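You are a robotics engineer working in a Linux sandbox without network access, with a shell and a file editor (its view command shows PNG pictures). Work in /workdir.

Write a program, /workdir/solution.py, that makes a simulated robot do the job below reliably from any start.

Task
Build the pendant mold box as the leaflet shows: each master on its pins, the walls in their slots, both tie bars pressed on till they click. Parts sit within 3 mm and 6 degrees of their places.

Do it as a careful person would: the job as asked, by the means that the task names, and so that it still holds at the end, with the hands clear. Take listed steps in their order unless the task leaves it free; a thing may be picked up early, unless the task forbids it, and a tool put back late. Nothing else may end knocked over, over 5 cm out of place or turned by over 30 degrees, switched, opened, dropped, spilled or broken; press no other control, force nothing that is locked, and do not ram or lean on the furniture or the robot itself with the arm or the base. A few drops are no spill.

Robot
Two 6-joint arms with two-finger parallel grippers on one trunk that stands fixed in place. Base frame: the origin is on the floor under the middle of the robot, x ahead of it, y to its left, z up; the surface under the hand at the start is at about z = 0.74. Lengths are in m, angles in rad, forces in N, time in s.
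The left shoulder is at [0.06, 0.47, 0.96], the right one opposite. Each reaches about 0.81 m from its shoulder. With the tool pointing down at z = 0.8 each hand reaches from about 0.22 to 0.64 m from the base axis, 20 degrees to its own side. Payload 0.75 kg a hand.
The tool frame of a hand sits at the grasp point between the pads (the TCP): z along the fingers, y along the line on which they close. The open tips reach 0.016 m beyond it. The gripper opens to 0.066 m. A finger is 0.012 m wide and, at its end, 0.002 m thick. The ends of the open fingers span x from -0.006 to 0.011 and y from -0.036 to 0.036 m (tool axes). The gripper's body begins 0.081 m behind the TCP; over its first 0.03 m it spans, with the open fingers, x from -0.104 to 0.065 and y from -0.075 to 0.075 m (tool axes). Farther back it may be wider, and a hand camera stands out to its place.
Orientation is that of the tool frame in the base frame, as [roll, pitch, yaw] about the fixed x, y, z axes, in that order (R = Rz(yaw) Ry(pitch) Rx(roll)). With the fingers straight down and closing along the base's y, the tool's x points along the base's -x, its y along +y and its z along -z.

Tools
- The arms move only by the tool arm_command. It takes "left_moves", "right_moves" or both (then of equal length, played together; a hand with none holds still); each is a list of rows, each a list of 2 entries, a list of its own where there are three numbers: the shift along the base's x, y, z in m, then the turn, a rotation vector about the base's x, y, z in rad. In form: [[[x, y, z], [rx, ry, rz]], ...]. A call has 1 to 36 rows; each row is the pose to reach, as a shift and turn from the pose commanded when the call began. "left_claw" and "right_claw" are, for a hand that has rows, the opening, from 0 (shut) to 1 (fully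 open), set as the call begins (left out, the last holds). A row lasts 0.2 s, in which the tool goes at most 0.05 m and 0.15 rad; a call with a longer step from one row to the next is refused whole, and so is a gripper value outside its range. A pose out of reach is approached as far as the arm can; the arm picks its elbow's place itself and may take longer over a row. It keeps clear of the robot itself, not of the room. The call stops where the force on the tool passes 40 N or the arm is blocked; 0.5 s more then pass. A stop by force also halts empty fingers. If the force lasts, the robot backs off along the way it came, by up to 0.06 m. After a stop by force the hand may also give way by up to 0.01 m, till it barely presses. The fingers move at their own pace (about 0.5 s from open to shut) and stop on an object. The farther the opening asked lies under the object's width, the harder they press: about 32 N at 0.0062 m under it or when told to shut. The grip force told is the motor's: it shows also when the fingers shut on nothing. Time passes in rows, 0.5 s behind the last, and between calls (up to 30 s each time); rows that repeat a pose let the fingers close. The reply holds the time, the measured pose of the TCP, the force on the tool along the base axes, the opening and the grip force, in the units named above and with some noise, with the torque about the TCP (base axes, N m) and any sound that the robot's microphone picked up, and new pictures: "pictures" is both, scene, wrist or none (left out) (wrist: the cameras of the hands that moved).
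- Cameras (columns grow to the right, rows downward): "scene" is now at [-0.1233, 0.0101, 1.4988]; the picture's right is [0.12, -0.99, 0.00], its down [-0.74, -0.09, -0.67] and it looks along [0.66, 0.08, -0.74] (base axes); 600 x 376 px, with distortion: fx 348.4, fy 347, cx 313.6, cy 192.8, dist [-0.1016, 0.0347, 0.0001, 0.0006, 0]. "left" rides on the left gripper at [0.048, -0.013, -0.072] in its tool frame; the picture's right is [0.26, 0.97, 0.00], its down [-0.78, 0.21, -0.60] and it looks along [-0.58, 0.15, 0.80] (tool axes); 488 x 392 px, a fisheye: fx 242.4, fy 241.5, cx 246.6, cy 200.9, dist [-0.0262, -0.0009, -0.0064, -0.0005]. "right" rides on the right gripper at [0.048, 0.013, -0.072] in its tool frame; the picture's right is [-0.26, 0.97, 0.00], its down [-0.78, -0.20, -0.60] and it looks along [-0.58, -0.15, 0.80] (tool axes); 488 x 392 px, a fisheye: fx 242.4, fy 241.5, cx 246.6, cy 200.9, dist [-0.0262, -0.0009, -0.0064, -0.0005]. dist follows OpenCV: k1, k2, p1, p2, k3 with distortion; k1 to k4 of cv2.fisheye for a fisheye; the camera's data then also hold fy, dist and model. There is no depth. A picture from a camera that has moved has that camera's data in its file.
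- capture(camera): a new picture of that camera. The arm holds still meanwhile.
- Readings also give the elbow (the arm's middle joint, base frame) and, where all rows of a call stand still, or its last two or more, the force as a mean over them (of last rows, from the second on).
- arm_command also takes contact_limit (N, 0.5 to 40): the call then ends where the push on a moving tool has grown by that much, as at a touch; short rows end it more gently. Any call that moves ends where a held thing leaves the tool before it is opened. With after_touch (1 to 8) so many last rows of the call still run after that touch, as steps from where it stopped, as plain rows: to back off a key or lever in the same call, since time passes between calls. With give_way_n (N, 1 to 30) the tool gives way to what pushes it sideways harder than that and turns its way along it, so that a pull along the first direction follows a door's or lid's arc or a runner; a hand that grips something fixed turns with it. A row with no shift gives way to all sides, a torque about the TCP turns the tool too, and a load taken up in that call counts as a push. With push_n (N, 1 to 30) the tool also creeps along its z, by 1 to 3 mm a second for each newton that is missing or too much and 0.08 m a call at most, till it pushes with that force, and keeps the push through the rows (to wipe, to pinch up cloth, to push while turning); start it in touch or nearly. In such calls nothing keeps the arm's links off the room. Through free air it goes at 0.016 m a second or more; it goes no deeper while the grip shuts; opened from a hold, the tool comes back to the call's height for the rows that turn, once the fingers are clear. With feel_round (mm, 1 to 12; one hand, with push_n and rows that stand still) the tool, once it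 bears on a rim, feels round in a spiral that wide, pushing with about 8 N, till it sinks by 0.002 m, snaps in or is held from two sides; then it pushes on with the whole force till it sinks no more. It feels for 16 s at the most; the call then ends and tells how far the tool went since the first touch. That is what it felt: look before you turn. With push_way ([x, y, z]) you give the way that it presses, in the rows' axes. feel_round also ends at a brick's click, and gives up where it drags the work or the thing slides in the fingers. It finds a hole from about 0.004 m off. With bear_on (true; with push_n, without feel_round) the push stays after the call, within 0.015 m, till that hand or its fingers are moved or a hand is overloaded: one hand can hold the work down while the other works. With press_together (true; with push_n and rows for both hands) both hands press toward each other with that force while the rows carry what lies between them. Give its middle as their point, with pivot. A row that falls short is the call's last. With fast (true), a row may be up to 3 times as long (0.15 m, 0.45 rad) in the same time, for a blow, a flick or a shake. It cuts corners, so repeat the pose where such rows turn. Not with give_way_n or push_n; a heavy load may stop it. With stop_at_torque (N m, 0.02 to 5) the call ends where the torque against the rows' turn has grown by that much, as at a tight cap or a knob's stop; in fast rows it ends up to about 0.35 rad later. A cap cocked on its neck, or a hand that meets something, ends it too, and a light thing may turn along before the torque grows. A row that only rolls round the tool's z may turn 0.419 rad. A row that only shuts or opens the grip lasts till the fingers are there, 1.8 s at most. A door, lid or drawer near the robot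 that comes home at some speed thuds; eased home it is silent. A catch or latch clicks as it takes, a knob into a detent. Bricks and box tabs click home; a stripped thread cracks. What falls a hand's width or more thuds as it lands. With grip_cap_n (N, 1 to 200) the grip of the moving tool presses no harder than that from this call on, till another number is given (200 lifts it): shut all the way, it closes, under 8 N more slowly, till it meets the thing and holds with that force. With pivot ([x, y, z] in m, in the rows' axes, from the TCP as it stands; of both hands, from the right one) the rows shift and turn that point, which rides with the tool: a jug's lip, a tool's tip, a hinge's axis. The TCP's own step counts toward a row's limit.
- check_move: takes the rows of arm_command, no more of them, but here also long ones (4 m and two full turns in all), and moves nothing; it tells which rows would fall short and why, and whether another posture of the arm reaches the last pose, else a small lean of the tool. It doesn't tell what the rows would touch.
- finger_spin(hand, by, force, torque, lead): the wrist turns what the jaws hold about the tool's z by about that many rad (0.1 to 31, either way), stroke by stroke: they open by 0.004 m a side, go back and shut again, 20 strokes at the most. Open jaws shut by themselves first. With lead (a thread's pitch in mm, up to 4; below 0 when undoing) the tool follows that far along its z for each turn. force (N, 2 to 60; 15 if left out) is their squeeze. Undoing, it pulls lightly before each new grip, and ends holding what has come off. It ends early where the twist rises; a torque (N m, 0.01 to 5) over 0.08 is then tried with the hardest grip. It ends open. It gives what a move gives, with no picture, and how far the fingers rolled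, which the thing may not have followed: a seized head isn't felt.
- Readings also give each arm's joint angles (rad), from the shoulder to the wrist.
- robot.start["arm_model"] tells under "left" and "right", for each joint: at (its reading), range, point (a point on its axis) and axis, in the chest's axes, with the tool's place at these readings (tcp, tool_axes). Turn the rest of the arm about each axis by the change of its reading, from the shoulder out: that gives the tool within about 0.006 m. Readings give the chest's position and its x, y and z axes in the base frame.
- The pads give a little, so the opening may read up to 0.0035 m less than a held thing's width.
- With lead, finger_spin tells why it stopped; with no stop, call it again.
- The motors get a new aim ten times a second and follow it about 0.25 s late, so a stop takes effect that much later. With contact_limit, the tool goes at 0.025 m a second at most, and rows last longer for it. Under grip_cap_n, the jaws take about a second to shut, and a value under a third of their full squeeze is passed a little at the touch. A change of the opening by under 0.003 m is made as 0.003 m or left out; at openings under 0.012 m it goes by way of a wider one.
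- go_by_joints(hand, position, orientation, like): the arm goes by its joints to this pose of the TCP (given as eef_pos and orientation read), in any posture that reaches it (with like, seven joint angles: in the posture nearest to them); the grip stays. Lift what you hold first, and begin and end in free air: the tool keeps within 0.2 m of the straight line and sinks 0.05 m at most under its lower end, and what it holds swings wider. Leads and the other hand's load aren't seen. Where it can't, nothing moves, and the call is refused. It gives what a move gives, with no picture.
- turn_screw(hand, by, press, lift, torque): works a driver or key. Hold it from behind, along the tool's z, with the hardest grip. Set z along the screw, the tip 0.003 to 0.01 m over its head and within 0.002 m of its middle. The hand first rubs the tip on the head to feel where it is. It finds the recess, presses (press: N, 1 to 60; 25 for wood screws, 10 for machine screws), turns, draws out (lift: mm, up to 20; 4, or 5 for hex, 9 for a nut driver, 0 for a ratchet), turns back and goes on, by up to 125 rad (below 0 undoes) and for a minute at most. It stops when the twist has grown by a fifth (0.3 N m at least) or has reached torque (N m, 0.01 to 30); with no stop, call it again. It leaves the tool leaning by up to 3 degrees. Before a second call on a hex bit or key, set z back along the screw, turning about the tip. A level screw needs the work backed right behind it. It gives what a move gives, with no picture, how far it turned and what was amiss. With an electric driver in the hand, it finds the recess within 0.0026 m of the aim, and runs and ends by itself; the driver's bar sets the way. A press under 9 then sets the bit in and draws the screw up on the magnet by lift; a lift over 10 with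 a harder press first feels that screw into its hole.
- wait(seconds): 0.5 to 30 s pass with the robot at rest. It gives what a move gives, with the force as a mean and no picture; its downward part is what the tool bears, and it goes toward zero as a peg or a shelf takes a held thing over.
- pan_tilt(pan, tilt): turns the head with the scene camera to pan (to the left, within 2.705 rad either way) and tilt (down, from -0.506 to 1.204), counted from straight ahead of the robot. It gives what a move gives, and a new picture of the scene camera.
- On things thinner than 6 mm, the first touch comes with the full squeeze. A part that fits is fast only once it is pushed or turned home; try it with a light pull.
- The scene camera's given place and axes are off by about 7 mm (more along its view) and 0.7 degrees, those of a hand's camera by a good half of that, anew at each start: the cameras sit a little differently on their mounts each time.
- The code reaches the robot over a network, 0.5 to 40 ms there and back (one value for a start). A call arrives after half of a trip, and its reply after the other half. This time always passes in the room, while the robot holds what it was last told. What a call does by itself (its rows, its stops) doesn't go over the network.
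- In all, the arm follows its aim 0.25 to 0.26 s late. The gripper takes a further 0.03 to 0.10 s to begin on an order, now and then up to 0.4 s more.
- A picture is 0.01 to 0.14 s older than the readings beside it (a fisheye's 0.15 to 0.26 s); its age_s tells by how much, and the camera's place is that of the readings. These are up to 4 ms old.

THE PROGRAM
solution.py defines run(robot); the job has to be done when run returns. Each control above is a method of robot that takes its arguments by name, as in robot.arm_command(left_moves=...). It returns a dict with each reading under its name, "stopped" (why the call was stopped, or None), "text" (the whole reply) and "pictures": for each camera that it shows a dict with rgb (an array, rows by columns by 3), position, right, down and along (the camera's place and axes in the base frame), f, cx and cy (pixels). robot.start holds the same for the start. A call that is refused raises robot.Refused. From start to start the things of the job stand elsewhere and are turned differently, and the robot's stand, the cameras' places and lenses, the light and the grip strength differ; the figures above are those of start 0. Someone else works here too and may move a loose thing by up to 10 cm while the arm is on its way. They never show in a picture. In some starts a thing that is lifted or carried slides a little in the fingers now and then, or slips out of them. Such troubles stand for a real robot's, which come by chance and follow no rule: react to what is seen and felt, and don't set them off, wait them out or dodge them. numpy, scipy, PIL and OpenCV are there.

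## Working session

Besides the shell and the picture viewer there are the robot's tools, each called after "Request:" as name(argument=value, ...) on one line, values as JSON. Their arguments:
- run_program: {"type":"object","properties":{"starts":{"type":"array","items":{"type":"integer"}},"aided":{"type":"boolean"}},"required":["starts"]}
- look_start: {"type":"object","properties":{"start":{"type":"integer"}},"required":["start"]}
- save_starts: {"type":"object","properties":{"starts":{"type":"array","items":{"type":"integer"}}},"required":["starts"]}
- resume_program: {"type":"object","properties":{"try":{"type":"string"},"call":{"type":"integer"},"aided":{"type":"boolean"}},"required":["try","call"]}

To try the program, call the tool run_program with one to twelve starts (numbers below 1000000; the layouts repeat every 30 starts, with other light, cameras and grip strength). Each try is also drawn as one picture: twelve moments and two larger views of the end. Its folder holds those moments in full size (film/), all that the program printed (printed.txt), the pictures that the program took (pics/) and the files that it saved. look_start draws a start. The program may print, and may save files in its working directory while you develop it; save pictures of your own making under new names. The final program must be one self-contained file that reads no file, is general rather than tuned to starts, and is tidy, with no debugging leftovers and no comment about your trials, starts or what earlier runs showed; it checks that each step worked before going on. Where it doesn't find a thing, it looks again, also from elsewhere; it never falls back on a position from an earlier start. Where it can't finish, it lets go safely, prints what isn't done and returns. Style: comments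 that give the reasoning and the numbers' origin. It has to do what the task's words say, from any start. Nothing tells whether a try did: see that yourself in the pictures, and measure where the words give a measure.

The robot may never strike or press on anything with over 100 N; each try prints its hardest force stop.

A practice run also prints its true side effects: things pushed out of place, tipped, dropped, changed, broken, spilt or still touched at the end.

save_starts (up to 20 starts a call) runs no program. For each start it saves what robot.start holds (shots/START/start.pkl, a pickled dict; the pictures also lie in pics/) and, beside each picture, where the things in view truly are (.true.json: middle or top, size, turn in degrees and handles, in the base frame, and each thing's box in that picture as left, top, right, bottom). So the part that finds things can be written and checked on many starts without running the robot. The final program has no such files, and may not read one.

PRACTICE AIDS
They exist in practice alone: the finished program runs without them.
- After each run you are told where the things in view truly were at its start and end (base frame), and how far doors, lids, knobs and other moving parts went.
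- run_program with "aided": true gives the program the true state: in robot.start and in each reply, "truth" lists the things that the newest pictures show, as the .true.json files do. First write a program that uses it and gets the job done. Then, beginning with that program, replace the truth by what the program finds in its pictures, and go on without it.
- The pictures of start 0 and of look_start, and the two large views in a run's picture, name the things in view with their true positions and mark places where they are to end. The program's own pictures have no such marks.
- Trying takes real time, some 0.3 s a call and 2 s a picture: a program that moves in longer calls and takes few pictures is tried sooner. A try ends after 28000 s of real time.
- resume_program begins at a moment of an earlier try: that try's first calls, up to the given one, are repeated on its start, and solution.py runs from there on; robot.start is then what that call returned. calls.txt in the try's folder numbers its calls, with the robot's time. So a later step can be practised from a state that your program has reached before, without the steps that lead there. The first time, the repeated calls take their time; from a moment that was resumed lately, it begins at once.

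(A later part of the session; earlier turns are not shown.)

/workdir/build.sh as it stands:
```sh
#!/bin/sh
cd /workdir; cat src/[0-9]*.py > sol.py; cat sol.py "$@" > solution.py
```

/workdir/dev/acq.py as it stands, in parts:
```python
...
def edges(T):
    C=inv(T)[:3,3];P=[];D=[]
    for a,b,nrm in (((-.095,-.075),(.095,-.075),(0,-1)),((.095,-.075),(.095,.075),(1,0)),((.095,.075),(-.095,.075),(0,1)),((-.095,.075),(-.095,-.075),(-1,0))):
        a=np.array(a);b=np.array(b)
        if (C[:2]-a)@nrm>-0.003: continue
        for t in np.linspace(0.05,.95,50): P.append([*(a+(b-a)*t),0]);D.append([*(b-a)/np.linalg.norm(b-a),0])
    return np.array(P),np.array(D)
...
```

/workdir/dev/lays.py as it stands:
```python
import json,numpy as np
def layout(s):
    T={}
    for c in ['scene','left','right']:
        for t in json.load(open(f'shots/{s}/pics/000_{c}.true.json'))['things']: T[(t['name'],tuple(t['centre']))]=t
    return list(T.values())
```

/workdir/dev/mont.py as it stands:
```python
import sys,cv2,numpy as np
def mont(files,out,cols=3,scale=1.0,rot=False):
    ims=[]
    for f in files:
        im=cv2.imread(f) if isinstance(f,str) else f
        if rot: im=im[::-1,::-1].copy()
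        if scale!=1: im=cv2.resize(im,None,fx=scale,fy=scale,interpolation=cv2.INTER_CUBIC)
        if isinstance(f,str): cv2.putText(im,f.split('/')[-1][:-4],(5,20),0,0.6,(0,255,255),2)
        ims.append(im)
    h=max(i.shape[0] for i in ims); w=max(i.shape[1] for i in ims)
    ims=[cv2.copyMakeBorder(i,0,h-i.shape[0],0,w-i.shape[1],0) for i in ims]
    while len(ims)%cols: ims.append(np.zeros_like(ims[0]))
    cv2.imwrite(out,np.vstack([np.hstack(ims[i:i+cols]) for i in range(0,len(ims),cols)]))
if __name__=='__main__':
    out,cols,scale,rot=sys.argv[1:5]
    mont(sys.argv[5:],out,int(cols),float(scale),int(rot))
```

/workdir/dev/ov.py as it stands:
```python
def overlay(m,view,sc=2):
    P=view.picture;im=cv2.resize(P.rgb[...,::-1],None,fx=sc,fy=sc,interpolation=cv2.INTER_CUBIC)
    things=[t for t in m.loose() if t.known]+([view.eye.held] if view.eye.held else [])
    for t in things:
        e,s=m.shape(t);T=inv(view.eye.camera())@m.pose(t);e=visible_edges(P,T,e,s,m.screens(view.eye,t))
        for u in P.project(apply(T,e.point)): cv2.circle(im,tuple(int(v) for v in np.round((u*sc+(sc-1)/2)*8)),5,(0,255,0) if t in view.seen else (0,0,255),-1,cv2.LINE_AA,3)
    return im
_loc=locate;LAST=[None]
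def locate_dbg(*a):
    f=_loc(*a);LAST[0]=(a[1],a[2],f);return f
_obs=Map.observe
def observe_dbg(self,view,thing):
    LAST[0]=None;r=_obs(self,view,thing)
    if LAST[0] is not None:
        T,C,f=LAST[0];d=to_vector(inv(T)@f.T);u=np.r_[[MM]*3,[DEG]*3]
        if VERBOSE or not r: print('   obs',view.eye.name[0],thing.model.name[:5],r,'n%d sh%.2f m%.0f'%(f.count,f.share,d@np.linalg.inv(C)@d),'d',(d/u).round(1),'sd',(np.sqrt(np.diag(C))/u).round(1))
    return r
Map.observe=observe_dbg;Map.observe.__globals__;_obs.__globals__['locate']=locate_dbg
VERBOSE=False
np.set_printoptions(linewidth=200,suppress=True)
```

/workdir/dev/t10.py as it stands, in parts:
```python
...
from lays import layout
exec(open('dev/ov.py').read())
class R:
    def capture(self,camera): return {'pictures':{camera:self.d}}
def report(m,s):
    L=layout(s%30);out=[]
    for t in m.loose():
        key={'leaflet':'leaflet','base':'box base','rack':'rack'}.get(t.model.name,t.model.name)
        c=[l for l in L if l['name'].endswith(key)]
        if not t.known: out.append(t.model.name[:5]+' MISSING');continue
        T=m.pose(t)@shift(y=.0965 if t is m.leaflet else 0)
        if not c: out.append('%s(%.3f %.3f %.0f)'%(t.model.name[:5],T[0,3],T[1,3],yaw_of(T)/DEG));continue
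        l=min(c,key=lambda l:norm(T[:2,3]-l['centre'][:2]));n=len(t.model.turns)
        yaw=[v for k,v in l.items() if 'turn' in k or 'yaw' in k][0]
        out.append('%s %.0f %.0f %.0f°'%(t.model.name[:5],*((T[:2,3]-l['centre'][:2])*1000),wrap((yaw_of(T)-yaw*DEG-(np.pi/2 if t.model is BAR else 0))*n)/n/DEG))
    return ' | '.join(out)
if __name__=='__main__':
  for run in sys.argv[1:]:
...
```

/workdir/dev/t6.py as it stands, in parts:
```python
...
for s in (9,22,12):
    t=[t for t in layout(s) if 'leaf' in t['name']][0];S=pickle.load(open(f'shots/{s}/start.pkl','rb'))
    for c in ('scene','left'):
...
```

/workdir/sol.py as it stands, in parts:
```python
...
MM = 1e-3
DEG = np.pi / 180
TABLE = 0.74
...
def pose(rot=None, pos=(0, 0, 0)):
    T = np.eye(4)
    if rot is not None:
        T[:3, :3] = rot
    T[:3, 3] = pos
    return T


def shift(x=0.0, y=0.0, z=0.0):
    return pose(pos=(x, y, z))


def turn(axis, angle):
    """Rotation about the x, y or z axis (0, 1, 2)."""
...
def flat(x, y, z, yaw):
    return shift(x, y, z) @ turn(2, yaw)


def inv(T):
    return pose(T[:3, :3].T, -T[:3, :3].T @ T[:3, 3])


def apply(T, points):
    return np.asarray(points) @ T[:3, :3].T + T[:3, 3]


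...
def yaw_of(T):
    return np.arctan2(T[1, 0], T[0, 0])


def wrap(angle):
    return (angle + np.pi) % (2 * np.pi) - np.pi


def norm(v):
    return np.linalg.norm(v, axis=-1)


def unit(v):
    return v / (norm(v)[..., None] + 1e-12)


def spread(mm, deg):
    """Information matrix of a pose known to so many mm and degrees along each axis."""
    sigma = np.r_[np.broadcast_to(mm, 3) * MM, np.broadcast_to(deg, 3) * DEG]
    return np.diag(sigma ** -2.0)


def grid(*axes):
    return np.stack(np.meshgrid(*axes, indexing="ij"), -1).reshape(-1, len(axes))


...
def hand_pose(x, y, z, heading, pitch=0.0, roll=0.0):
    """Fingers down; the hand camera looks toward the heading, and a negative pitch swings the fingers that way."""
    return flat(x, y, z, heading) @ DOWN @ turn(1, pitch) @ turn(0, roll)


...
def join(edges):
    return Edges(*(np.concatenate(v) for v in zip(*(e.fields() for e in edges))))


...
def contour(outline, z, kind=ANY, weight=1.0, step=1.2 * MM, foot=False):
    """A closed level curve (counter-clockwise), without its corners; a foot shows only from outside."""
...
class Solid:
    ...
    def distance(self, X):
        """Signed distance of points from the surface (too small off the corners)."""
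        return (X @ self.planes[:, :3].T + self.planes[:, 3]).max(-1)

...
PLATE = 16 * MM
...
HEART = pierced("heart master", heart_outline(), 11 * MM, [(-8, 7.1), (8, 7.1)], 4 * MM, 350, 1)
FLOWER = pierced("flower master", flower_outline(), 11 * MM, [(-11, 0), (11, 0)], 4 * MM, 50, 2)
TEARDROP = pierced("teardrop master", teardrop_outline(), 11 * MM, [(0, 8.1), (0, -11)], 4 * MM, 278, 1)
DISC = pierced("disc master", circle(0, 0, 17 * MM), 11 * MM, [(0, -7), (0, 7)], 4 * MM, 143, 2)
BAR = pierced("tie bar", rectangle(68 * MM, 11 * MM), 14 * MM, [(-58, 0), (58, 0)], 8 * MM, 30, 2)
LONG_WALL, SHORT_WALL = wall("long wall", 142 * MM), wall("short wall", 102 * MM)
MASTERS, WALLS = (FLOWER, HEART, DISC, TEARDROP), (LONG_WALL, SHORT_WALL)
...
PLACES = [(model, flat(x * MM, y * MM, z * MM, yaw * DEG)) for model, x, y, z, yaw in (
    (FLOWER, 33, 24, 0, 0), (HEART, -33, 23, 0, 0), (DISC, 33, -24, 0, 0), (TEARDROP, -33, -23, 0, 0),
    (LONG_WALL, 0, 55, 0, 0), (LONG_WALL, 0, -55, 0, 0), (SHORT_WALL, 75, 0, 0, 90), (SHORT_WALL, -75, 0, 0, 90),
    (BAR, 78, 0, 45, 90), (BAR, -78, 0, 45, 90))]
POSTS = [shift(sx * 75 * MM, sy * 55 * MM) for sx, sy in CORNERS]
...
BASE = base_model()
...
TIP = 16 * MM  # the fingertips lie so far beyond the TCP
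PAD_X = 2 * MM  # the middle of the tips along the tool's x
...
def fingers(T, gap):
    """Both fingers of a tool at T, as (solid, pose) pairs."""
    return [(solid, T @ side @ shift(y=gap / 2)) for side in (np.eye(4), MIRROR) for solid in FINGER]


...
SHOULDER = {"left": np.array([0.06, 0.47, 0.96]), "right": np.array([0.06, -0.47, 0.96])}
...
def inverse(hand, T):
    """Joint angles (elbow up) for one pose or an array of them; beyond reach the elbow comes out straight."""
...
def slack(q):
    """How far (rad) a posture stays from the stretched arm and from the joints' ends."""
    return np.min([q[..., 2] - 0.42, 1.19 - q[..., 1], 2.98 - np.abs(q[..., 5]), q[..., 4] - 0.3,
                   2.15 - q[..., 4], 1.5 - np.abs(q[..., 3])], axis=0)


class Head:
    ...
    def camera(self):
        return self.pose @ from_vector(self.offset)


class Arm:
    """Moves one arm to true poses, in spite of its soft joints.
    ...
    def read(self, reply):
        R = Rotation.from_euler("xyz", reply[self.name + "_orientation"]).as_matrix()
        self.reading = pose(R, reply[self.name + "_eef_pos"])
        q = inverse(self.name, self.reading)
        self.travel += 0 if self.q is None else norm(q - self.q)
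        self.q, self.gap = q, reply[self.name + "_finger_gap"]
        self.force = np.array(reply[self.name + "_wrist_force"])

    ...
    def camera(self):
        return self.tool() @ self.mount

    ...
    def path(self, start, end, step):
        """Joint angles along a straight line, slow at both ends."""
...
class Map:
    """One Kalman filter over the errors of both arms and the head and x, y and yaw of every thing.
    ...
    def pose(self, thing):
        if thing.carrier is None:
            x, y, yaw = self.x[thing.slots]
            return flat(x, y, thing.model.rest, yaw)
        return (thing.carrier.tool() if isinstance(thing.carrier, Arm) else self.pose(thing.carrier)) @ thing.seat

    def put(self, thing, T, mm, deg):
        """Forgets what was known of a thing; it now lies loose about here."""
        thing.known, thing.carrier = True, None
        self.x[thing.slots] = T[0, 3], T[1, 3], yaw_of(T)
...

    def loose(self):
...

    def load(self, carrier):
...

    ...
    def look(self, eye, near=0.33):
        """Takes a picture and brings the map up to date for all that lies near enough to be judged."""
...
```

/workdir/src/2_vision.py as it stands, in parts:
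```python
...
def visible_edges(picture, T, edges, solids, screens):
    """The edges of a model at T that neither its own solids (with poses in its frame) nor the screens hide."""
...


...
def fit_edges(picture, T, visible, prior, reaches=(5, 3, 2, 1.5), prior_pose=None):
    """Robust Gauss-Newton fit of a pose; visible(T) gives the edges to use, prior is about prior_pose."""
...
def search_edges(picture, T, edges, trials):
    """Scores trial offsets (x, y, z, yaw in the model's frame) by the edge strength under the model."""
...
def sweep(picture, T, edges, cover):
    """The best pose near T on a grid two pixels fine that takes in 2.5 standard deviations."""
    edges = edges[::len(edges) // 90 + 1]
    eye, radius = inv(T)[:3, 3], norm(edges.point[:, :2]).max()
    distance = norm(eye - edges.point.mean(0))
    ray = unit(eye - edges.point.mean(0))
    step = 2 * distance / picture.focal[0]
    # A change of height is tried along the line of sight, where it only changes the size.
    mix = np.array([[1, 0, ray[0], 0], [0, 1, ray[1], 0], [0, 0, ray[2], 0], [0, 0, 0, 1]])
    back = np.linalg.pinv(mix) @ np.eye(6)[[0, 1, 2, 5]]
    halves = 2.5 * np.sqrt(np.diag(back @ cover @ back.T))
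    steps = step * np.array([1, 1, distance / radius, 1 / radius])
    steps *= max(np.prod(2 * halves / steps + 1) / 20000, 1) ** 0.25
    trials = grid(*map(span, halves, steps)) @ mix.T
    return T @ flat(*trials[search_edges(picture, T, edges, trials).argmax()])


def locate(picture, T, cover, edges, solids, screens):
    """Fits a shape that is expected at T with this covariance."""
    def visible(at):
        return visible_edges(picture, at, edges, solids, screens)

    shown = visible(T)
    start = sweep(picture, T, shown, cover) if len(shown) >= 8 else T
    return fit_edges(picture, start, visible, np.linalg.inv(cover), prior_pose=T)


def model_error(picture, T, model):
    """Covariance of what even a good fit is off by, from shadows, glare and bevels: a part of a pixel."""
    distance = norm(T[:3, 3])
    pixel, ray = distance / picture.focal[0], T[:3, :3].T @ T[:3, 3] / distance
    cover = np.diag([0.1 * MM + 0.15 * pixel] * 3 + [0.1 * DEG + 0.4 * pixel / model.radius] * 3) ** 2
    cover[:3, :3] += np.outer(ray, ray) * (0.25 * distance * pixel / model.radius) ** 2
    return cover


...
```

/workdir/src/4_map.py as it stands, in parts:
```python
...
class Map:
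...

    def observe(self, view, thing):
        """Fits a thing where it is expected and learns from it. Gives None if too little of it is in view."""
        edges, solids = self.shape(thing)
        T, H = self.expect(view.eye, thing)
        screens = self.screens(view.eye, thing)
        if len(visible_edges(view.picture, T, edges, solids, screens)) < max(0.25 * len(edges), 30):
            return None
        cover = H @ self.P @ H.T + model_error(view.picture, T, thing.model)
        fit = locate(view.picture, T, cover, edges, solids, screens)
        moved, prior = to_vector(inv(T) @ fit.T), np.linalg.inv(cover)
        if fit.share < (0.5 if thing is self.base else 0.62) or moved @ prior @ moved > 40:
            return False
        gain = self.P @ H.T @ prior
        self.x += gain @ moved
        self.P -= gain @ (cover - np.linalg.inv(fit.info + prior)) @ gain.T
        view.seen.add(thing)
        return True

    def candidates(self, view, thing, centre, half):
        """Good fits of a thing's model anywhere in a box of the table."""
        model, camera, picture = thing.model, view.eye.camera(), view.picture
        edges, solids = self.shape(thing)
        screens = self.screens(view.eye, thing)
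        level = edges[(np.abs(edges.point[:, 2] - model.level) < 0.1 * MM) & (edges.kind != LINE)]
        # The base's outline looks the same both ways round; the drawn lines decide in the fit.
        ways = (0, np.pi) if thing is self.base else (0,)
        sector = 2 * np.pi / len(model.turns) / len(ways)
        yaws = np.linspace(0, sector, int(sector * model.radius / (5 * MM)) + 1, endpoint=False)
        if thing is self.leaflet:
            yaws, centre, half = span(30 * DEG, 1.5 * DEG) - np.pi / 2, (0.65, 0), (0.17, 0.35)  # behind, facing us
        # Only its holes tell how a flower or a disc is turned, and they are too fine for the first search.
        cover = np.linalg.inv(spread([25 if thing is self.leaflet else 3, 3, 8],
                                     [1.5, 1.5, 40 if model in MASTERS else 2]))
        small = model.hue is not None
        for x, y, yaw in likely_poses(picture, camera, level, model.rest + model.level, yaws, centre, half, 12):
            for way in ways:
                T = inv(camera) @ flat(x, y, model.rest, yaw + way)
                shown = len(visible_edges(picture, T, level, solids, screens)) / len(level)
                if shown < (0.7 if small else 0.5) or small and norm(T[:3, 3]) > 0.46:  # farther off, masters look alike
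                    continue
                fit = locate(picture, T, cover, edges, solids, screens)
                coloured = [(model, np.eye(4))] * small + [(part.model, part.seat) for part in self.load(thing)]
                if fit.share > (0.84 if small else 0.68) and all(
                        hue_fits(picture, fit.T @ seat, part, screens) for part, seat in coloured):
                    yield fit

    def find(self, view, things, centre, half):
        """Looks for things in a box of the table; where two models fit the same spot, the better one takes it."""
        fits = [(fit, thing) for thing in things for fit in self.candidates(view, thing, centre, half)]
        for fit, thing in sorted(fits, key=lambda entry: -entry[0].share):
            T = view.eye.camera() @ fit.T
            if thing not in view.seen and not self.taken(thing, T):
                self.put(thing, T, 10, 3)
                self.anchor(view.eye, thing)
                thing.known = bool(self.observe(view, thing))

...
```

```bash
cd /workdir && python - <<'E'
p='src/2_vision.py';s=open(p).read()
a=s.index('def locate(');b=s.index('def model_error')
s=s[:a]+'''def locate(picture, T, cover, edges, solids, screens, start=None):
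    """Fits a shape that is expected at T with this covariance; if it isn't right there, sweeps for it."""
    def visible(at):
        return visible_edges(picture, at, edges, solids, screens)

    prior = np.linalg.inv(cover)
    fit = fit_edges(picture, T if start is None else start, visible, prior, prior_pose=T)
    if fit.share < 0.88 and len(visible(T)) >= 8:
        other = fit_edges(picture, sweep(picture, T, visible(T), cover), visible, prior, prior_pose=T)
        fit = other if other.share > fit.share else fit
    return fit


'''+s[b:]
s=s.replace("edges = edges[::len(edges) // 90 + 1]","edges = edges[::len(edges) // 130 + 1]")
open(p,'w').write(s)
p='src/4_map.py';s=open(p).read()
s=s.replace("def observe(self, view, thing):","def observe(self, view, thing, start=None):")
s=s.replace("fit = locate(view.picture, T, cover, edges, solids, screens)","fit = locate(view.picture, T, cover, edges, solids, screens, start)")
s=s.replace("bool(self.observe(view, thing))","bool(self.observe(view, thing, fit.T))")
s=s.replace("                    yield fit\n","                    yield fit.share + 0.1 * shown, fit, thing\n")
s=s.replace('''        fits = [(fit, thing) for thing in things for fit in self.candidates(view, thing, centre, half)]
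        for fit, thing in sorted(fits, key=lambda entry: -entry[0].share):
''','''        fits = [entry for thing in things for entry in self.candidates(view, thing, centre, half)]
        for _, fit, thing in sorted(fits, key=lambda entry: -entry[0]):
''')
s=s.replace('"""Good fits of a thing\'s model anywhere in a box of the table."""','"""Good fits of a thing\'s model anywhere in a box of the table, each as merit, fit and thing."""')
open(p,'w').write(s)
s=open('dev/ov.py').read().replace("def observe_dbg(self,view,thing):","def observe_dbg(self,view,thing,*a):").replace("_obs(self,view,thing)","_obs(self,view,thing,*a)");open('dev/ov.py','w').write(s)
E
./build.sh; python dev/t10.py 012_start32 012_start35 012_start40 012_start47 012_start49 012_start37
```

```text
012_start32 8s leafl(0.809 -0.014 -91) | base 0 9 0° | rack -4 8 1° | flowe 2 7 0° | heart 2 7 0° | disc  2 9 0° | teard -0 7 -0° | tie b 3 8 0° | tie b 4 9 0°
012_start35 9s leafl(0.753 -0.006 -83) | base -2 -0 0° | rack -49 12 -180° | flowe -2 -1 0° | heart -2 0 0° | disc  -2 -0 0° | teard -3 -3 -2° | tie b -2 -2 0° | tie b -2 -2 -0°
012_start40 12s leafl(0.749 0.025 -85) | base -4 -4 1° | rack -5 -3 0° | flowe -4 -4 1° | heart -3 -5 -0° | disc  -4 -4 1° | teard -3 -3 2° | tie b -3 -3 1° | tie b -3 -4 -0°
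012_start47 9s leafl(0.807 -0.008 -89) | base 1 -5 -0° | rack 0 -5 -0° | flowe 3 -5 1° | heart 2 -8 0° | disc  2 -8 -1° | teard 3 -5 -0° | tie b -1 -6 1° | tie b 4 -6 1°
012_start49 11s leafl(0.803 -0.006 -83) | base 1 1 1° | rack 0 2 -0° | flowe 2 0 0° | heart 1 -0 0° | disc  1 -0 -0° | teard 3 -0 0° | tie b 3 0 0° | tie b MISSING
012_start37 8s leafl(0.847 0.079 -81) | base -2 3 -0° | rack -3 2 1° | flowe 0 1 1° | heart -2 2 0° | disc  -1 2 1° | teard -2 1 1° | tie b -1 2 0° | tie b -1 0 0°
```

```bash
cd /workdir && cat > dev/t13.py <<'E'
exec(open('dev/t10.py').read().split("if __name__")[0]);VERBOSE=True
for run in sys.argv[1:]:
    start,shots=pickle.load(open(f'runs/{run}/log.pkl','rb'));r=R();r.start=start;m=Map(r);r.d=shots[0][1]
    for a,s in ((m.left,1),(m.right,-1)): a.q=inverse(a.name,hand_pose(.30,s*.44,1.04,0))
    v=m.capture(m.head);C=m.head.camera()
    for k,F,t in m.candidates(v,m.rack,*m.TABLE_BOX): print(k,F.share,F.count,(C@F.T)[:3,3],yaw_of(C@F.T)/DEG)
    v=m.look(m.head);cv2.imwrite('v/m1.png',overlay(m,v,4)[600:1300,600:1500])
E
python dev/t13.py 012_start35
```

```text
0.8954089623467196 0.8168007149240393 453 [0.2643506  0.21356074 0.73898838] 77.07038463678882
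   obs s leafl True n178 sh1.00 m1 d [-0.7 -6.8  8.4  0.3 -0.2 -0.2] sd [10.  10.2 14.3  0.8  0.8  3. ]
   obs s base True n979 sh0.91 m2 d [-0.1 -0.1 -6.5  0.4  0.2 -0. ] sd [10.1 10.5  5.3  0.7  0.7  3.1]
   obs s rack True n454 sh0.87 m1 d [ 1.1 -1.4 -5.6 -0.6  0.1  0. ] sd [10.2 10.2  5.8  0.7  0.7  3.1]
```

```bash
cd /workdir && python - <<'E'
p='src/2_vision.py';s=open(p).read()
s=s.replace('"""The best pose near T on a grid two pixels fine that takes in 2.5 standard deviations."""','"""The three best poses near T on a grid 1.5 pixels fine that takes in 2.5 standard deviations."""')
s=s.replace("step = 2 * distance","step = 1.5 * distance")
s=s.replace('''    trials = grid(*map(span, halves, steps)) @ mix.T
    return T @ flat(*trials[search_edges(picture, T, edges, trials).argmax()])
''','''    trials = grid(*map(span, halves, steps))
    scores = search_edges(picture, T, edges, trials @ mix.T)
    for _ in range(3):
        best = trials[scores.argmax()]
        yield T @ flat(*mix @ best)
        scores[(np.abs(trials - best) / steps).max(1) < 1.5] = -1
''')
s=s.replace('''    if fit.share < 0.88 and len(visible(T)) >= 8:
        other = fit_edges(picture, sweep(picture, T, visible(T), cover), visible, prior, prior_pose=T)
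        fit = other if other.share > fit.share else fit
''','''    if fit.share < 0.88 and len(visible(T)) >= 8:
        for guess in sweep(picture, T, visible(T), cover):
            fit = max(fit, fit_edges(picture, guess, visible, prior, (3, 2, 1.5, 1.5), T), key=lambda f: f.share)
            if not 0.45 < fit.share < 0.88:  # settled, or nothing like it
                break
''')
open(p,'w').write(s)
p='src/4_map.py';s=open(p).read()
s=s.replace("spread([25 if thing is self.leaflet else 3, 3, 8],\n","spread([25 if thing is self.leaflet else loose, loose, 8],\n")
s=s.replace("        # Only its holes tell","        loose = 8 if view.eye is self.head else 3\n        # Only its holes tell")
open(p,'w').write(s)
E
./build.sh; python dev/t10.py 012_start32 012_start35 012_start40 012_start47 012_start49 012_start37
```

```text
012_start32 14s leafl(0.807 -0.015 -91) | base -0 9 0° | rack -4 9 0° | flowe 2 6 0° | heart 1 6 0° | disc  1 9 0° | teard -1 6 -1° | tie b 2 8 0° | tie b 3 8 0°
012_start35 16s leafl(0.753 -0.006 -83) | base -2 -0 0° | rack -0 1 0° | flowe -2 -0 0° | heart -1 0 -0° | disc  -2 -0 0° | teard -3 -3 -2° | tie b -2 -2 0° | tie b -2 -2 -0°
012_start40 16s leafl(0.745 0.027 -85) | base -6 -4 1° | rack -6 -3 0° | flowe -7 -5 1° | heart -5 -6 0° | disc  -6 -4 1° | teard -5 -4 2° | tie b -4 -3 1° | tie b -4 -4 -0°
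012_start47 15s leafl(0.807 -0.008 -89) | base 1 -5 -0° | rack -0 -5 -0° | flowe 3 -6 1° | heart 2 -8 0° | disc  2 -8 -1° | teard 3 -5 0° | tie b -1 -6 1° | tie b 4 -6 1°
012_start49 18s leafl(0.795 -0.005 -83) | base -1 3 1° | rack -1 3 -0° | flowe 0 2 0° | heart -1 2 0° | disc  -1 1 -0° | teard 1 2 0° | tie b 1 3 0° | tie b MISSING
012_start37 14s leafl(0.847 0.079 -81) | base -2 3 -0° | rack -3 2 1° | flowe 0 1 1° | heart -2 2 0° | disc  -1 2 1° | teard -2 1 1° | tie b -1 2 1° | tie b -1 0 0°
```

```bash
cd /workdir && python - <<'E'
from sol import *
for m in (HEART,TEARDROP,FLOWER):
    e=contour(m.outline,0,step=.1*MM).point[:,:2]*1000
    for phi in range(-90,91,10 if m is not FLOWER else 15):
        u=np.array([np.cos(phi*DEG),np.sin(phi*DEG)]);v=np.array([-u[1],u[0]]);a,s=e@u,e@v;best=None
        def ext(t):
            k=np.abs(s-t)<=5
            return a[k].max(),a[k].min(),s[k][a[k].argmax()],s[k][a[k].argmin()]
        for t in np.arange(-9,9.1,.5):
            E=np.array([ext(t+d) for d in (-2,0,2)]);q=np.abs(np.diff(E[:,:2],axis=0)).max()/2+abs(E[1,2]-E[1,3])/(E[1,0]-E[1,1])
            if best is None or q<best[0]-1e-3: best=(q,t,E[1])
        q,t,E=best
        if q<.42: print(m.name[:5],phi,'q %.2f'%q,'centre',(u*(E[0]+E[1])/2+v*t).round(1),'w %.1f'%(E[0]-E[1]))
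E
```

```text
heart -90 q 0.40 centre [-1.5 -0. ] w 33.5
heart -80 q 0.15 centre [-5.6  0.1] w 35.2
heart -70 q 0.01 centre [-8.7 -1. ] w 35.7
heart -60 q 0.10 centre [-8.1 -1. ] w 35.4
heart -50 q 0.11 centre [-1.5  5.6] w 32.2
heart -40 q 0.17 centre [-7.7 -0.7] w 32.4
heart -30 q 0.30 centre [-0.3  7.1] w 35.4
heart -20 q 0.17 centre [-0.1  7.5] w 36.8
heart -10 q 0.11 centre [-0.1  7.1] w 37.7
heart 0 q 0.00 centre [0. 5.] w 38.0
heart 10 q 0.11 centre [0.1 7.1] w 37.7
heart 20 q 0.17 centre [0.1 7.5] w 36.8
heart 30 q 0.30 centre [0.3 7.1] w 35.4
heart 40 q 0.17 centre [ 7.7 -0.7] w 32.4
heart 50 q 0.11 centre [1.5 5.6] w 32.2
heart 60 q 0.10 centre [ 8.1 -1. ] w 35.4
heart 70 q 0.01 centre [ 8.7 -1. ] w 35.7
heart 80 q 0.15 centre [5.6 0.1] w 35.2
heart 90 q 0.40 centre [-1.5 -0. ] w 33.5
teard -90 q 0.01 centre [-3.  -0.2] w 39.6
teard -80 q 0.10 centre [ 0.5 -0.2] w 39.3
teard -70 q 0.31 centre [3.5 0.7] w 38.2
teard -50 q 0.28 centre [-4.3 -8.9] w 29.4
teard -40 q 0.12 centre [-3.1 -9.1] w 29.1
teard -30 q 0.01 centre [-1.4 -7.9] w 29.0
teard -20 q 0.02 centre [-1.  -8.2] w 29.0
teard -10 q 0.01 centre [-0.5 -8.5] w 29.0
teard 0 q 0.00 centre [ 0. -8.] w 29.0
teard 10 q 0.01 centre [ 0.5 -8.5] w 29.0
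teard 20 q 0.02 centre [ 1.  -8.2] w 29.0
teard 30 q 0.00 centre [ 1.4 -7.9] w 29.0
teard 40 q 0.12 centre [ 3.1 -9.1] w 29.1
teard 50 q 0.28 centre [ 4.3 -8.9] w 29.4
teard 70 q 0.31 centre [-3.5  0.6] w 38.1
teard 80 q 0.10 centre [-0.5 -0.2] w 39.2
teard 90 q 0.01 centre [ 2.5 -0.2] w 39.6
flowe -90 q 0.00 centre [-8.  0.] w 33.1
flowe -75 q 0.16 centre [-0.  0.] w 35.1
flowe -60 q 0.00 centre [-2.6 -1.5] w 35.8
flowe -45 q 0.16 centre [ 0. -0.] w 35.1
flowe -30 q 0.00 centre [-4.  -6.9] w 33.1
flowe -15 q 0.16 centre [ 0. -0.] w 35.1
flowe 0 q 0.00 centre [ 0. -3.] w 35.8
flowe 15 q 0.16 centre [0. 0.] w 35.1
flowe 30 q 0.00 centre [ 4.  -6.9] w 33.1
flowe 45 q 0.16 centre [0. 0.] w 35.1
flowe 60 q 0.00 centre [ 2.2 -1.2] w 35.8
flowe 75 q 0.16 centre [-0. -0.] w 35.1
flowe 90 q 0.00 centre [ 8. -0.] w 33.1
```

```bash
cd /workdir && cat > src/5_plan.py <<'E'
# ---------------------------------------------------------------- choosing grasps, spots and paths

CRUISE = 0.87  # TCP height at which the tips and a held wall clear the finished box by 2 cm


def hand_points():
    """Points on the underside of the shut hand, and which way each moves as it opens."""
    ends = np.array([[(7, 0, 16), (18, 5, -38)], [(-3, 0, 16), (-29, 7, -57)], [(7, 2.3, 16), (18, 25.4, -38)],
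                     [(-3, 2.3, 16), (-20, 26.5, -57)], [(2, 2.3, 16), (0, 26, -42)]])
    finger = np.vstack([np.linspace(a, b, 9) for a, b in ends] + [
        grid([23, 26], [6, 16, 26.5], [-43]), grid([-34, -8, 18], [6, 30], [-57])])
    body = np.vstack([grid(np.linspace(-104, 65, 8), np.linspace(-75, 75, 7), [-81]),
                      grid([35, 70], [-30, 0, 30], [-58])])  # the gripper's body and the camera
    sides = np.r_[np.ones(len(finger)), -np.ones(len(finger)), np.zeros(len(body))]
    return np.vstack([finger, finger * (1, -1, 1), body]) * MM, np.outer(sides, (0, 0.5, 0))


class Space:
    """How far a point is, sideways, from all that reaches up to its height.

    Nothing on the table overhangs, so a pose that is clear can also be reached from straight above.
    """

    PIXEL, CORNER, SHAPE = 2 * MM, np.array([0.0, -0.65]), (480, 650)
    LEVELS = TABLE + np.r_[np.arange(1, 100, 4), np.arange(100, 300, 25)] * MM
    HAND, OPENS = hand_points()

    def __init__(self, solids, floor=TABLE):
        top = np.zeros(self.SHAPE)
        for solid, T in solids:
            cells = self.cell(apply(T, solid.points))
            box = tuple(slice(c.min(), c.max() + 1) for c in cells)
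            xy = np.stack(np.mgrid[box], -1) * self.PIXEL + self.CORNER
            planes = solid.planes @ inv(T)
            room = -(xy @ planes[:, :2].T + planes[:, 3])
            roof, side = planes[:, 2] > 0.05, np.abs(planes[:, 2]) <= 0.05
            inside = (room[..., side] > -self.PIXEL / 2).all(-1)
            top[box] = np.maximum(top[box], (room[..., roof] / planes[roof, 2]).min(-1) * inside)
        self.distance = self.PIXEL * np.array([cv2.distanceTransform(
            np.uint8(top <= max(level, floor + MM)), cv2.DIST_L2, 5) for level in self.LEVELS])

    def cell(self, X):
        return tuple(np.clip(np.round((X[..., k] - self.CORNER[k]) / self.PIXEL), 0, self.SHAPE[k] - 1).astype(int)
                     for k in (0, 1))

    def room(self, poses, points):
        """The least distance of these points, for each of the poses."""
        X = points @ poses[:, :3, :3].transpose(0, 2, 1) + poses[:, None, :3, 3]
        level = np.maximum(np.searchsorted(self.LEVELS, X[..., 2] - 3 * MM) - 1, 0)
        return self.distance[(level, *self.cell(X))].min(1)

    def hand_room(self, tools, gaps):
        gaps = np.broadcast_to(gaps, len(tools))
        return np.concatenate([self.room(tools[k:k + 4000], self.HAND + self.OPENS * gaps[k:k + 4000, None, None])
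                               for k in range(0, max(len(tools), 1), 4000)])


class Grasps:
    """Ways to hold a thing: tool poses in its frame, the widths gripped, and how much each is disliked."""

    def __init__(self, grips, tips, pitches=(0,), rolls=(0,)):
        """A grip is (closing direction in degrees, x, y, width in mm, cost); tips is their height in the thing."""
        rows = []
        for (angle, x, y, width, cost), flip, pitch, roll in itertools.product(grips, (-90, 90), pitches, rolls):
            # A lean lowers one corner of the 10 mm wide tips, or one of the open fingers.
            lift = 5 * abs(np.sin(pitch * DEG)) + (width / 2 + 6) * abs(np.sin(roll * DEG))
            tool = hand_pose(x * MM, y * MM, (tips + lift) * MM, (angle + flip) * DEG, pitch * DEG, roll * DEG)
            rows.append((tool @ shift(-PAD_X, 0, -TIP), width * MM, cost + (pitch / 35) ** 2 + (roll / 18) ** 2))
        self.tools, self.widths, self.costs = map(np.array, zip(*rows))


def wall_grasps(model):
    """Off the middle, so that the near end is right under the camera and both ends show."""
    offset = model.outline[:, 0].max() / MM - 48
    grasps = Grasps([(90, s * offset, 0, 5, 0) for s in (1, -1)], 23, (-20, -10, 0, 10, 20))
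    grasps.costs += 2 * (grasps.tools[:, 0, 0] * grasps.tools[:, 0, 3] < 0)
    return grasps


LEANS = (-26, -18, -9, 0, 9, 18, 26)
BAR_GRIPS = [(90, x, 0, 22, 0.25 * (abs(x) / 30) ** 2) for x in (-45, -28, -12, 0, 12, 28, 45)]
# The grips are where the outlines have two parallel sides; one on a sharp tip is second choice.
GRASPS = {
    HEART: Grasps([(0, 0, 7.6, 38, 0)] + [grip for s in (1, -1) for grip in (
        (12 * s, 0, 7.4, 38, 0.1), (48 * s, 1.5 * s, 5.5, 32, 0.1), (72 * s, 6 * s, 0, 36, 0.5))], 2.5, LEANS),
    FLOWER: Grasps([(a, 0, 0, 33 if a % 60 else 36, 0) for a in range(0, 180, 30)], 2.5, LEANS),
    TEARDROP: Grasps([(a, 0, -5.5, 29, 0) for a in range(-30, 31, 15)] + [(90, 0, 0, 40, 0.6)], 2.5, LEANS),
    DISC: Grasps([(a, 0, 0, 34, 0) for a in range(0, 180, 20)], 2.5, LEANS),
    BAR: Grasps(BAR_GRIPS[1:-1], 4, LEANS),
    LONG_WALL: wall_grasps(LONG_WALL), SHORT_WALL: wall_grasps(SHORT_WALL)}
# Just to move it on the table, a bar may also be taken by an end and with a sideways lean.
MOVING_GRASPS = {**GRASPS, BAR: Grasps(BAR_GRIPS, 3, LEANS, (-14, -7, 0, 7, 14))}
POST_GRASPS = Grasps([(a, 0, 0, 20, 0) for a in (0, 90)], 24, LEANS)
PLAY = 7 * MM  # on each side of a thing as the fingers come down; half of it when they let go


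def raised(tools):
    tools = np.array(tools)
    tools[..., 2, 3] = CRUISE
    return tools


def ease(arm, space, tools, gaps, least):
    """How easily tool poses can be come down to: 0 is barely, 2 is freely, very negative is not at all."""
    shape, tools = tools.shape[:-2], tools.reshape(-1, 4, 4)
    gaps = np.broadcast_to(gaps, shape).ravel()
    reach = np.minimum(slack(inverse(arm.name, tools)) - 0.13, slack(inverse(arm.name, raised(tools))) - 0.04)
    room = np.full(len(tools), -1.0)
    room[reach > 0] = space.hand_room(tools[reach > 0], gaps[reach > 0]) - least
    merit = np.sqrt(np.clip(reach / 0.35, 0, 1)) + np.sqrt(np.clip(room / (9 * MM), 0, 1))
    return np.where(room >= 0, merit, -100).reshape(shape)


class Plan:
    """One pick and place: who takes what by which grasp, and where it goes."""

    def __init__(self, merit, arm, part, grasps, index, goal):
        self.merit, self.arm, self.part, self.goal = merit, arm, part, goal
        self.grasp, self.width = grasps.tools[index], grasps.widths[index]


class Planner:
    """The left hand builds, as only it reaches the rack; the right hand passes things on over the table."""

    def __init__(self, world):
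        self.world = world
        # The table is convex, so it lies under all that is between the things as they first stood.
        self.table = ConvexHull(np.vstack([apply(world.pose(thing), contour(thing.model.outline, 0).point)[:, :2]
                                           for thing in world.loose() if thing.known])).equations

    def on_table(self, xy, margin=0.0):
        return (xy @ self.table[:, :2].T + self.table[:, 2]).max(-1) < -margin

    def placing(self, part, place, base=None):
        """For each grasp, the ease of setting the part in its place, and the better way round to do so."""
        world, grasps = self.world, GRASPS[part.model]
        goals = np.array([place @ turn(2, a) for a in part.model.turns])
        if base is None:
            base, solids = world.pose(world.base), world.solids(part)
        else:
            solids = [(solid, base @ T) for solid, T in world.shape(world.base)[1]]
        merit = ease(world.left, Space(solids, BASE.rest), base @ goals[:, None] @ grasps.tools,
                     grasps.widths + PLAY, 2.5 * MM)
        return merit.max(0) - grasps.costs, goals[merit.argmax(0)]

    def direct(self, part, place):
        """The left hand's best way to take a part from where it is to its place."""
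        world, grasps = self.world, GRASPS[part.model]
        merit, goals = self.placing(part, place)
        merit += ease(world.left, Space(world.solids(part)), world.pose(part) @ grasps.tools,
                      grasps.widths + 2 * PLAY, 4 * MM)
        best = merit.argmax()
        return Plan(merit[best], world.left, part, grasps, best, goals[best])

    def relay(self, part, place, base=None, keep_out=()):
        """The best way to put a part down where the left hand can then take it to its place."""
        world, model, here = self.world, part.model, self.world.pose(part)
        now = Space(world.solids(part))
        later = Space(world.solids(part) + list(keep_out)) if keep_out else now
        xy = grid(np.arange(0.2, 0.62, 0.02), np.arange(-0.3, 0.4, 0.02))
        yaws = np.arange(0, 2 * np.pi / len(model.turns), 15 * DEG)
        spots = np.array([flat(x, y, TABLE, yaw) for x, y in xy[self.on_table(xy, 10 * MM)] for yaw in yaws])
        spots = spots[later.room(spots, contour(model.outline, 0, step=8 * MM).point) > 14 * MM]
        onward = self.best_at(world.left, later, spots, GRASPS[model], self.placing(part, place, base)[0])[0]
        # A spot that the left hand can't use is still worth something if it brings the part nearer.
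        onward = np.where(onward > -20, onward, -12 - 20 * norm(spots[:, :2, 3] - (0.3, -0.05)))
        plans, grasps = [], MOVING_GRASPS[model]
        for arm in (world.left, world.right):
            picking = ease(arm, now, here @ grasps.tools, grasps.widths + 2 * PLAY, 4 * MM) - grasps.costs
            merit, index = self.best_at(arm, now, spots, grasps, picking)
            merit += 1.5 * onward - norm(spots[:, :2, 3] - here[:2, 3])
            best = merit.argmax()
            plans.append(Plan(merit[best], arm, part, grasps, index[best], spots[best]))
        return max(plans, key=lambda plan: plan.merit)

    @staticmethod
    def best_at(arm, space, spots, grasps, merits):
        """For each spot the best merit and grasp, among grasps that have these merits from elsewhere."""
        good = np.argsort(-merits)[:min(max((merits > -20).sum(), 1), 90)]
        total = np.full((len(spots), len(good)), -200.0)
        near = norm(spots[:, :2, 3] - SHOULDER[arm.name][:2]) < 0.74
        total[near] = merits[good] + ease(arm, space, spots[near, None] @ grasps.tools[good],
                                          grasps.widths[good] + 2 * PLAY, 8 * MM)
        return total.max(1), good[total.argmax(1)]

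    @staticmethod
    def overreach(base):
        """By how much the farthest place on a base lies beyond where the upright left hand works well."""
        places = np.array([place[:, 3] for _, place in PLACES]).T
        return norm((base @ places)[..., :2, :].swapaxes(-1, -2) - SHOULDER["left"][:2]).max(-1) - 0.565

    def drag(self):
        """The best straight pull on a post: a Plan whose goal is the base's last pose, and the poses on the way."""
        world, start = self.world, self.world.pose(self.world.base)
        parts = [thing for thing in world.loose() if thing.model.hue is not None]
        fixed, rim = Space(world.solids(world.base, *parts, *world.load(world.base))), BASE.edges.point
        rim = contour(BASE.outline, 0, step=12 * MM).point - (0, 0, PLATE)
        marks = [apply(world.pose(part), contour(part.model.outline, 0, step=8 * MM).point) for part in parts]
        best = None
        for post, angle in itertools.product(POSTS, np.arange(0, 360, 8) * DEG):
            way, poses = np.array([np.cos(angle), np.sin(angle), 0]), [start]
            if way @ unit(start[:3, :3] @ post[:3, 3]) < 0.3:
                continue  # pushed rather than pulled, the base would swerve
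            for _ in range(28):
                # Sliding friction turns it toward the pull; 0.1 m is the radius at which it bears on the table.
                lever = poses[-1][:3, :3] @ post[:3, 3]
                spin = np.cross(lever, way)[2] * 0.01 / (0.1 ** 2 + lever @ lever)
                poses.append(shift(*way * 0.01) @ poses[-1] @ post @ turn(2, spin) @ inv(post))
            poses = np.array(poses)
            room = np.minimum.accumulate(fixed.room(poses, rim))
            struck = np.maximum.accumulate([[BASE.solids[0].distance(apply(inv(T), X) * (1, 1, 0)).min() < 14 * MM
                                             for X in marks] for T in poses[1:]])
            over = self.overreach(poses)
            cost = (np.arange(len(poses)) * 0.06 + 0.7 * np.r_[0, struck.sum(1)] + 150 * np.maximum(over, 0)
                    + 25 * np.maximum(over + 0.025, 0) + 150 * np.maximum(min(room[0], 0.025) - room, 0)
                    + np.abs(wrap(np.arctan2(poses[:, 1, 0], poses[:, 0, 0]) - yaw_of(start))))
            cost[(room < min(room[0], 12 * MM)) | ~self.on_table(poses[:, :2, 3], 0.05)] = np.inf
            cost[0] = np.inf
            end = cost.argmin()
            if best is None or -cost[end] + 2 > best[0].merit:
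                grasps = Grasps.__new__(Grasps)
                grasps.tools, grasps.widths = post @ POST_GRASPS.tools, POST_GRASPS.widths
                merit = ease(world.left, fixed, poses[[0, end], None] @ grasps.tools, 0.04, 6 * MM).min(0)
                merit -= POST_GRASPS.costs + cost[end]
                if best is None or merit.max() > best[0].merit:
                    best = (Plan(merit.max(), world.left, world.base, grasps, merit.argmax(), poses[end]),
                            poses[:end + 1], [part for part, hit in zip(parts, struck[max(end - 1, 0)]) if hit])
        return best


E
./build.sh; cat > dev/t14.py <<'E'
import sys,pickle,time;sys.path.insert(0,'.');sys.path.insert(0,'dev')
from sol import *
from lays import layout
import json,glob
Arm.calibrate=lambda *a:None
class R: pass
def world(s):
    r=R();r.start=pickle.load(open(f'shots/{s}/start.pkl','rb'));m=Map(r);L=layout(s);used=[]
    for t in m.loose():
        key={'base':'box base'}.get(t.model.name,t.model.name)
        c=[l for l in L if l['name'].endswith(key) and l not in used]
        if not c:
            if t is not m.leaflet: print('no truth',key);continue
            far=max(apply(flat(*l['centre'][:2],0,0),[[0.11 if 'base' in l['name'] else .06,0,0]])[0,0] for l in L if -.23<l['centre'][1]<.23)
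            m.put(t,flat(far+.015,0,TABLE,-np.pi/2),1,1);continue
        l=c[0];used.append(l);yaw=[v for k,v in l.items() if 'turn' in k or 'yaw' in k][0]*DEG+(np.pi/2 if t.model is BAR else 0)
        m.put(t,flat(*l['centre'][:2],0,yaw)@shift(y=-.0965 if t is m.leaflet else 0),1,1)
    return m
def sim(s):
    m=world(s);pl=Planner(m);out=[];t0=time.time();o=pl.overreach(m.pose(m.base));out.append('over %.0f'%(o*1000))
    placeof=lambda part:[p for k,p in PLACES if k is part.model][0]
    if o>0:
        for n in range(6):
            plan,poses,struck=pl.drag()
            if not struck: break
            ko=[(BASE.solids[0],T) for T in poses[::2]]+[(sd,plan.goal) for sd in BASE.solids]
            r=pl.relay(struck[0],placeof(struck[0]),plan.goal,ko);out.append('move %s %s %.1f'%(struck[0].model.name[:5],r.arm.name[0],r.merit));m.put(r.part,r.goal,1,1)
        out.append('drag %dcm %.0f° m%.1f over %.0f'%(len(poses)-1,wrap(yaw_of(plan.goal)-yaw_of(poses[0]))/DEG,plan.merit,pl.overreach(plan.goal)*1000));m.put(m.base,plan.goal,1,1)
    for model,place in PLACES:
        for n in range(4):
            parts=[t for t in m.things if t.model is model and t.carrier is not m.base]
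            plan=max((pl.direct(p,place) for p in parts),key=lambda p:p.merit)
            if plan.merit>.3 or model in WALLS: break
            r=max((pl.relay(p,place) for p in parts),key=lambda p:p.merit);out.append('%s>%.1f'%(r.arm.name[0],r.merit));m.put(r.part,r.goal,1,1)
        out.append('%s %.1f'%(model.name[:2],plan.merit));plan.part.carrier,plan.part.seat=m.base,plan.goal
    print(s,'%.0fs'%(time.time()-t0),' '.join(out),flush=True)
if __name__=='__main__':
    for s in sys.argv[1:]: sim(int(s))
E
python dev/t14.py $(seq 0 2 29) > /tmp/a & python dev/t14.py $(seq 1 2 29) > /tmp/b; wait; cat /tmp/a /tmp/b | sort -n
```

```text
0 8s over 76 move tie b l 8.8 drag 17cm 17° m0.6 over -24 r>9.0 fl 3.6 r>9.1 he 3.5 r>9.1 di 3.6 r>8.5 te 3.4 lo 4.0 lo 3.7 sh 4.0 sh 4.0 ti 3.5 r>8.0 ti 3.2
1 8s over 109 move heart l 9.5 move disc  l 8.6 move teard l 7.9 drag 21cm -36° m-0.6 over -29 r>8.4 fl 3.1 he 3.8 di 3.3 te 3.5 lo 3.8 lo 3.9 sh 4.0 sh 3.4 r>8.7 ti 3.3 r>7.2 ti 3.2
2 7s over 148 move teard l 9.4 drag 19cm 10° m-1.4 over -3 r>8.5 fl 3.4 he 2.8 r>7.9 di 3.7 te 3.9 lo 4.0 lo 3.9 sh 4.0 sh 3.3 r>8.8 ti 3.5 r>6.7 ti 3.2
3 16s over 147 move heart l 7.4 drag 14cm -2° m-8.3 over 48 r>4.0 fl 2.1 he 2.9 r>3.3 di 2.0 r>-17.0 r>-16.8 r>-16.8 r>-16.8 te -98.2 lo -98.0 lo 3.9 sh 3.8 sh 3.4 r>-17.4 r>5.0 ti 2.7 r>-18.0 r>-17.2 r>-17.2 r>-17.2 ti -98.3
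4 6s over 146 move flowe l 9.2 move teard r 8.2 move tie b l 8.8 drag 19cm 11° m-0.7 over -1 fl 3.9 r>7.5 he 2.8 r>7.2 di 2.7 te 2.9 lo 4.0 lo 3.5 sh 3.9 sh 4.0 ti 3.4 l>-93.3 ti 3.7
5 9s over 137 move flowe l 9.0 move heart l 9.3 move disc  l 8.3 drag 18cm 26° m-10.3 over 44 fl 3.7 he 3.8 di 3.4 r>7.7 te 3.7 lo 4.0 lo 3.6 sh -98.0 sh 3.9 r>5.7 ti 2.2 r>6.7 ti 2.8
6 9s over 70 move tie b l 9.8 drag 12cm -27° m-0.3 over 1 r>8.2 fl 3.3 r>8.4 he 3.2 r>8.7 di 3.3 r>8.3 te 3.2 lo 3.9 lo 3.4 sh 3.9 sh 3.7 ti 3.7 ti 2.8
7 6s over 117 move heart l 9.7 drag 17cm 27° m-0.6 over 2 fl 3.2 he 3.9 di 3.6 te 3.9 lo 4.0 lo 3.7 sh 3.6 sh 3.8 r>8.3 ti 3.4 l>-92.5 ti 3.9
8 9s over 151 move heart l 8.3 move teard l 9.2 move tie b l 8.5 drag 26cm 38° m-3.5 over 11 r>7.4 fl 2.8 he 3.8 r>5.2 di 2.3 te 3.9 lo 3.9 lo 3.8 sh 3.5 sh 3.9 ti 3.4 r>7.0 ti 2.7
9 5s over -11 fl 2.9 he 3.0 di 1.4 r>8.9 te 3.6 lo 3.7 lo 3.9 sh 4.0 sh 3.6 r>8.9 ti 3.4 r>8.2 ti 3.4
10 8s over 159 move flowe l 9.4 drag 15cm -25° m-5.7 over 28 fl 3.8 r>7.2 he 3.0 di 2.5 r>8.6 te 3.4 lo 4.0 lo 3.2 sh 3.6 sh 3.9 r>6.7 ti 2.4 r>7.4 ti 3.4
11 8s over 72 drag 2cm -4° m-9.0 over 53 fl 3.4 r>8.4 he 3.4 r>8.3 di 3.7 r>8.0 te 3.3 lo 3.9 lo 3.3 sh 4.0 sh 1.1 r>9.2 ti 3.8 r>7.7 ti 2.9
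12 7s over 2 drag 3cm 6° m1.7 over -25 r>8.9 fl 3.7 r>8.9 he 3.6 r>9.0 di 3.6 r>9.2 te 3.7 lo 3.8 lo 3.8 sh 3.9 sh 3.8 r>8.4 ti 3.4 r>8.0 ti 3.4
13 5s over 84 move disc  l 9.5 drag 16cm -23° m0.2 over -18 r>7.6 fl 3.5 he 3.8 di 3.8 te 2.8 lo 4.0 lo 3.6 sh 4.0 sh 3.9 r>8.9 ti 3.5 r>7.4 ti 3.3
14 5s over 79 drag 10cm -17° m0.7 over -10 fl 3.9 he 3.7 di 3.8 te 3.7 lo 3.9 lo 3.5 sh 3.9 sh 3.6 r>9.2 ti 3.7 r>7.6 ti 3.6
15 5s over 94 drag 12cm 12° m-0.3 over 1 r>9.3 fl 3.8 he 3.6 di 3.4 te 3.3 lo 4.0 lo 3.9 sh 3.6 sh 3.9 r>8.7 ti 3.4 r>8.8 ti 3.7
16 4s over -24 r>9.2 fl 3.6 he 2.6 r>9.0 di 3.5 te 3.0 lo 3.9 lo 3.9 sh 4.0 sh 3.9 ti 3.4 r>8.6 ti 3.4
17 8s over 123 move tie b l 9.4 drag 16cm -7° m-2.2 over 6 r>7.1 fl 3.0 r>8.1 he 3.0 r>8.6 di 3.3 r>6.2 te 2.6 lo 3.5 lo 3.9 sh 3.9 sh 3.8 ti 3.7 r>-16.6 l>6.8 ti 3.3
18 10s over 145 drag 5cm 10° m-22.0 over 118 r>8.9 fl 3.6 r>7.5 he 2.7 di 2.3 r>5.3 te 1.1 lo 3.7 lo 3.2 sh 3.8 sh -98.0 r>8.7 ti 3.6 r>-15.1 r>-14.3 r>-14.3 r>-14.3 ti -98.4
19 15s over 191 drag 9cm -11° m-19.5 over 112 r>7.4 fl 2.7 r>7.5 he 2.4 di 3.1 r>-14.6 r>-14.3 r>-14.3 r>-14.3 te -98.5 lo 3.6 lo 3.2 sh 3.9 sh -98.0 r>8.7 ti 3.6 r>-15.1 r>-14.3 r>-14.3 r>-14.3 ti -98.9
20 9s over 142 move flowe l 9.4 move disc  l 9.3 drag 18cm 39° m-0.4 over -6 fl 3.9 r>8.9 he 3.5 di 3.8 r>8.7 te 3.4 lo 3.8 lo 3.8 sh 4.0 sh 3.7 r>8.8 ti 3.5 r>8.3 ti 3.4
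21 7s over -4 fl 3.0 he 2.8 r>9.2 di 3.9 te 3.9 lo 3.9 lo 4.0 sh 4.0 sh 3.7 r>9.1 ti 3.7 r>8.8 ti 3.4
22 7s over 62 drag 8cm -16° m0.8 over -6 r>9.4 fl 3.8 he 3.6 di 3.9 te 3.9 lo 3.8 lo 3.7 sh 3.6 sh 3.8 r>8.8 ti 3.4 r>8.6 ti 3.8
23 4s over 88 move teard l 9.6 drag 16cm -31° m-0.8 over 1 fl 3.7 he 3.3 di 3.0 te 3.9 lo 4.0 lo 3.9 sh 4.0 sh 3.4 r>8.8 ti 3.7 r>7.1 ti 3.3
24 7s over 60 move heart l 9.8 drag 8cm 8° m1.3 over -20 fl 3.6 he 3.9 l>-92.5 di 3.9 r>9.1 te 3.8 lo 3.9 lo 3.7 sh 3.8 sh 3.8 r>8.9 ti 3.6 r>7.1 ti 3.6
25 8s over 133 move flowe l 8.1 move heart l 8.0 drag 16cm 22° m-5.6 over 24 fl 3.6 he 3.4 r>8.0 di 3.4 r>7.3 te 3.4 lo 4.0 lo 3.9 sh 4.0 sh -98.0 r>7.5 ti 3.3 r>5.5 ti 2.5
26 7s over 70 move teard l 9.8 move tie b l 6.9 drag 14cm -31° m-0.6 over 0 fl 3.5 r>8.3 he 3.5 r>9.2 di 3.7 te 4.0 lo 3.6 lo 3.7 sh 3.8 sh 3.8 ti 3.7 r>8.8 ti 3.3
27 7s over 57 drag 6cm 4° m1.1 over -5 r>9.1 fl 3.7 he 2.6 r>9.3 di 3.7 r>8.7 te 3.6 lo 3.8 lo 3.9 sh 3.9 sh 3.4 ti 2.6 r>8.9 ti 3.3
28 4s over 85 move heart l 9.1 move tie b l 9.1 drag 20cm 40° m-0.2 over -17 fl 3.7 he 3.8 r>8.6 di 3.8 te 3.3 lo 3.9 lo 3.6 sh 4.0 sh 3.5 ti 3.6 ti 1.9
29 9s over 59 drag 17cm -31° m-0.3 over -9 fl 2.9 r>8.5 he 3.4 r>8.8 di 3.5 r>8.7 te 3.5 lo 4.0 lo 3.9 sh 4.0 sh 3.7 r>8.3 ti 3.2 r>7.5 ti 3.1
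```

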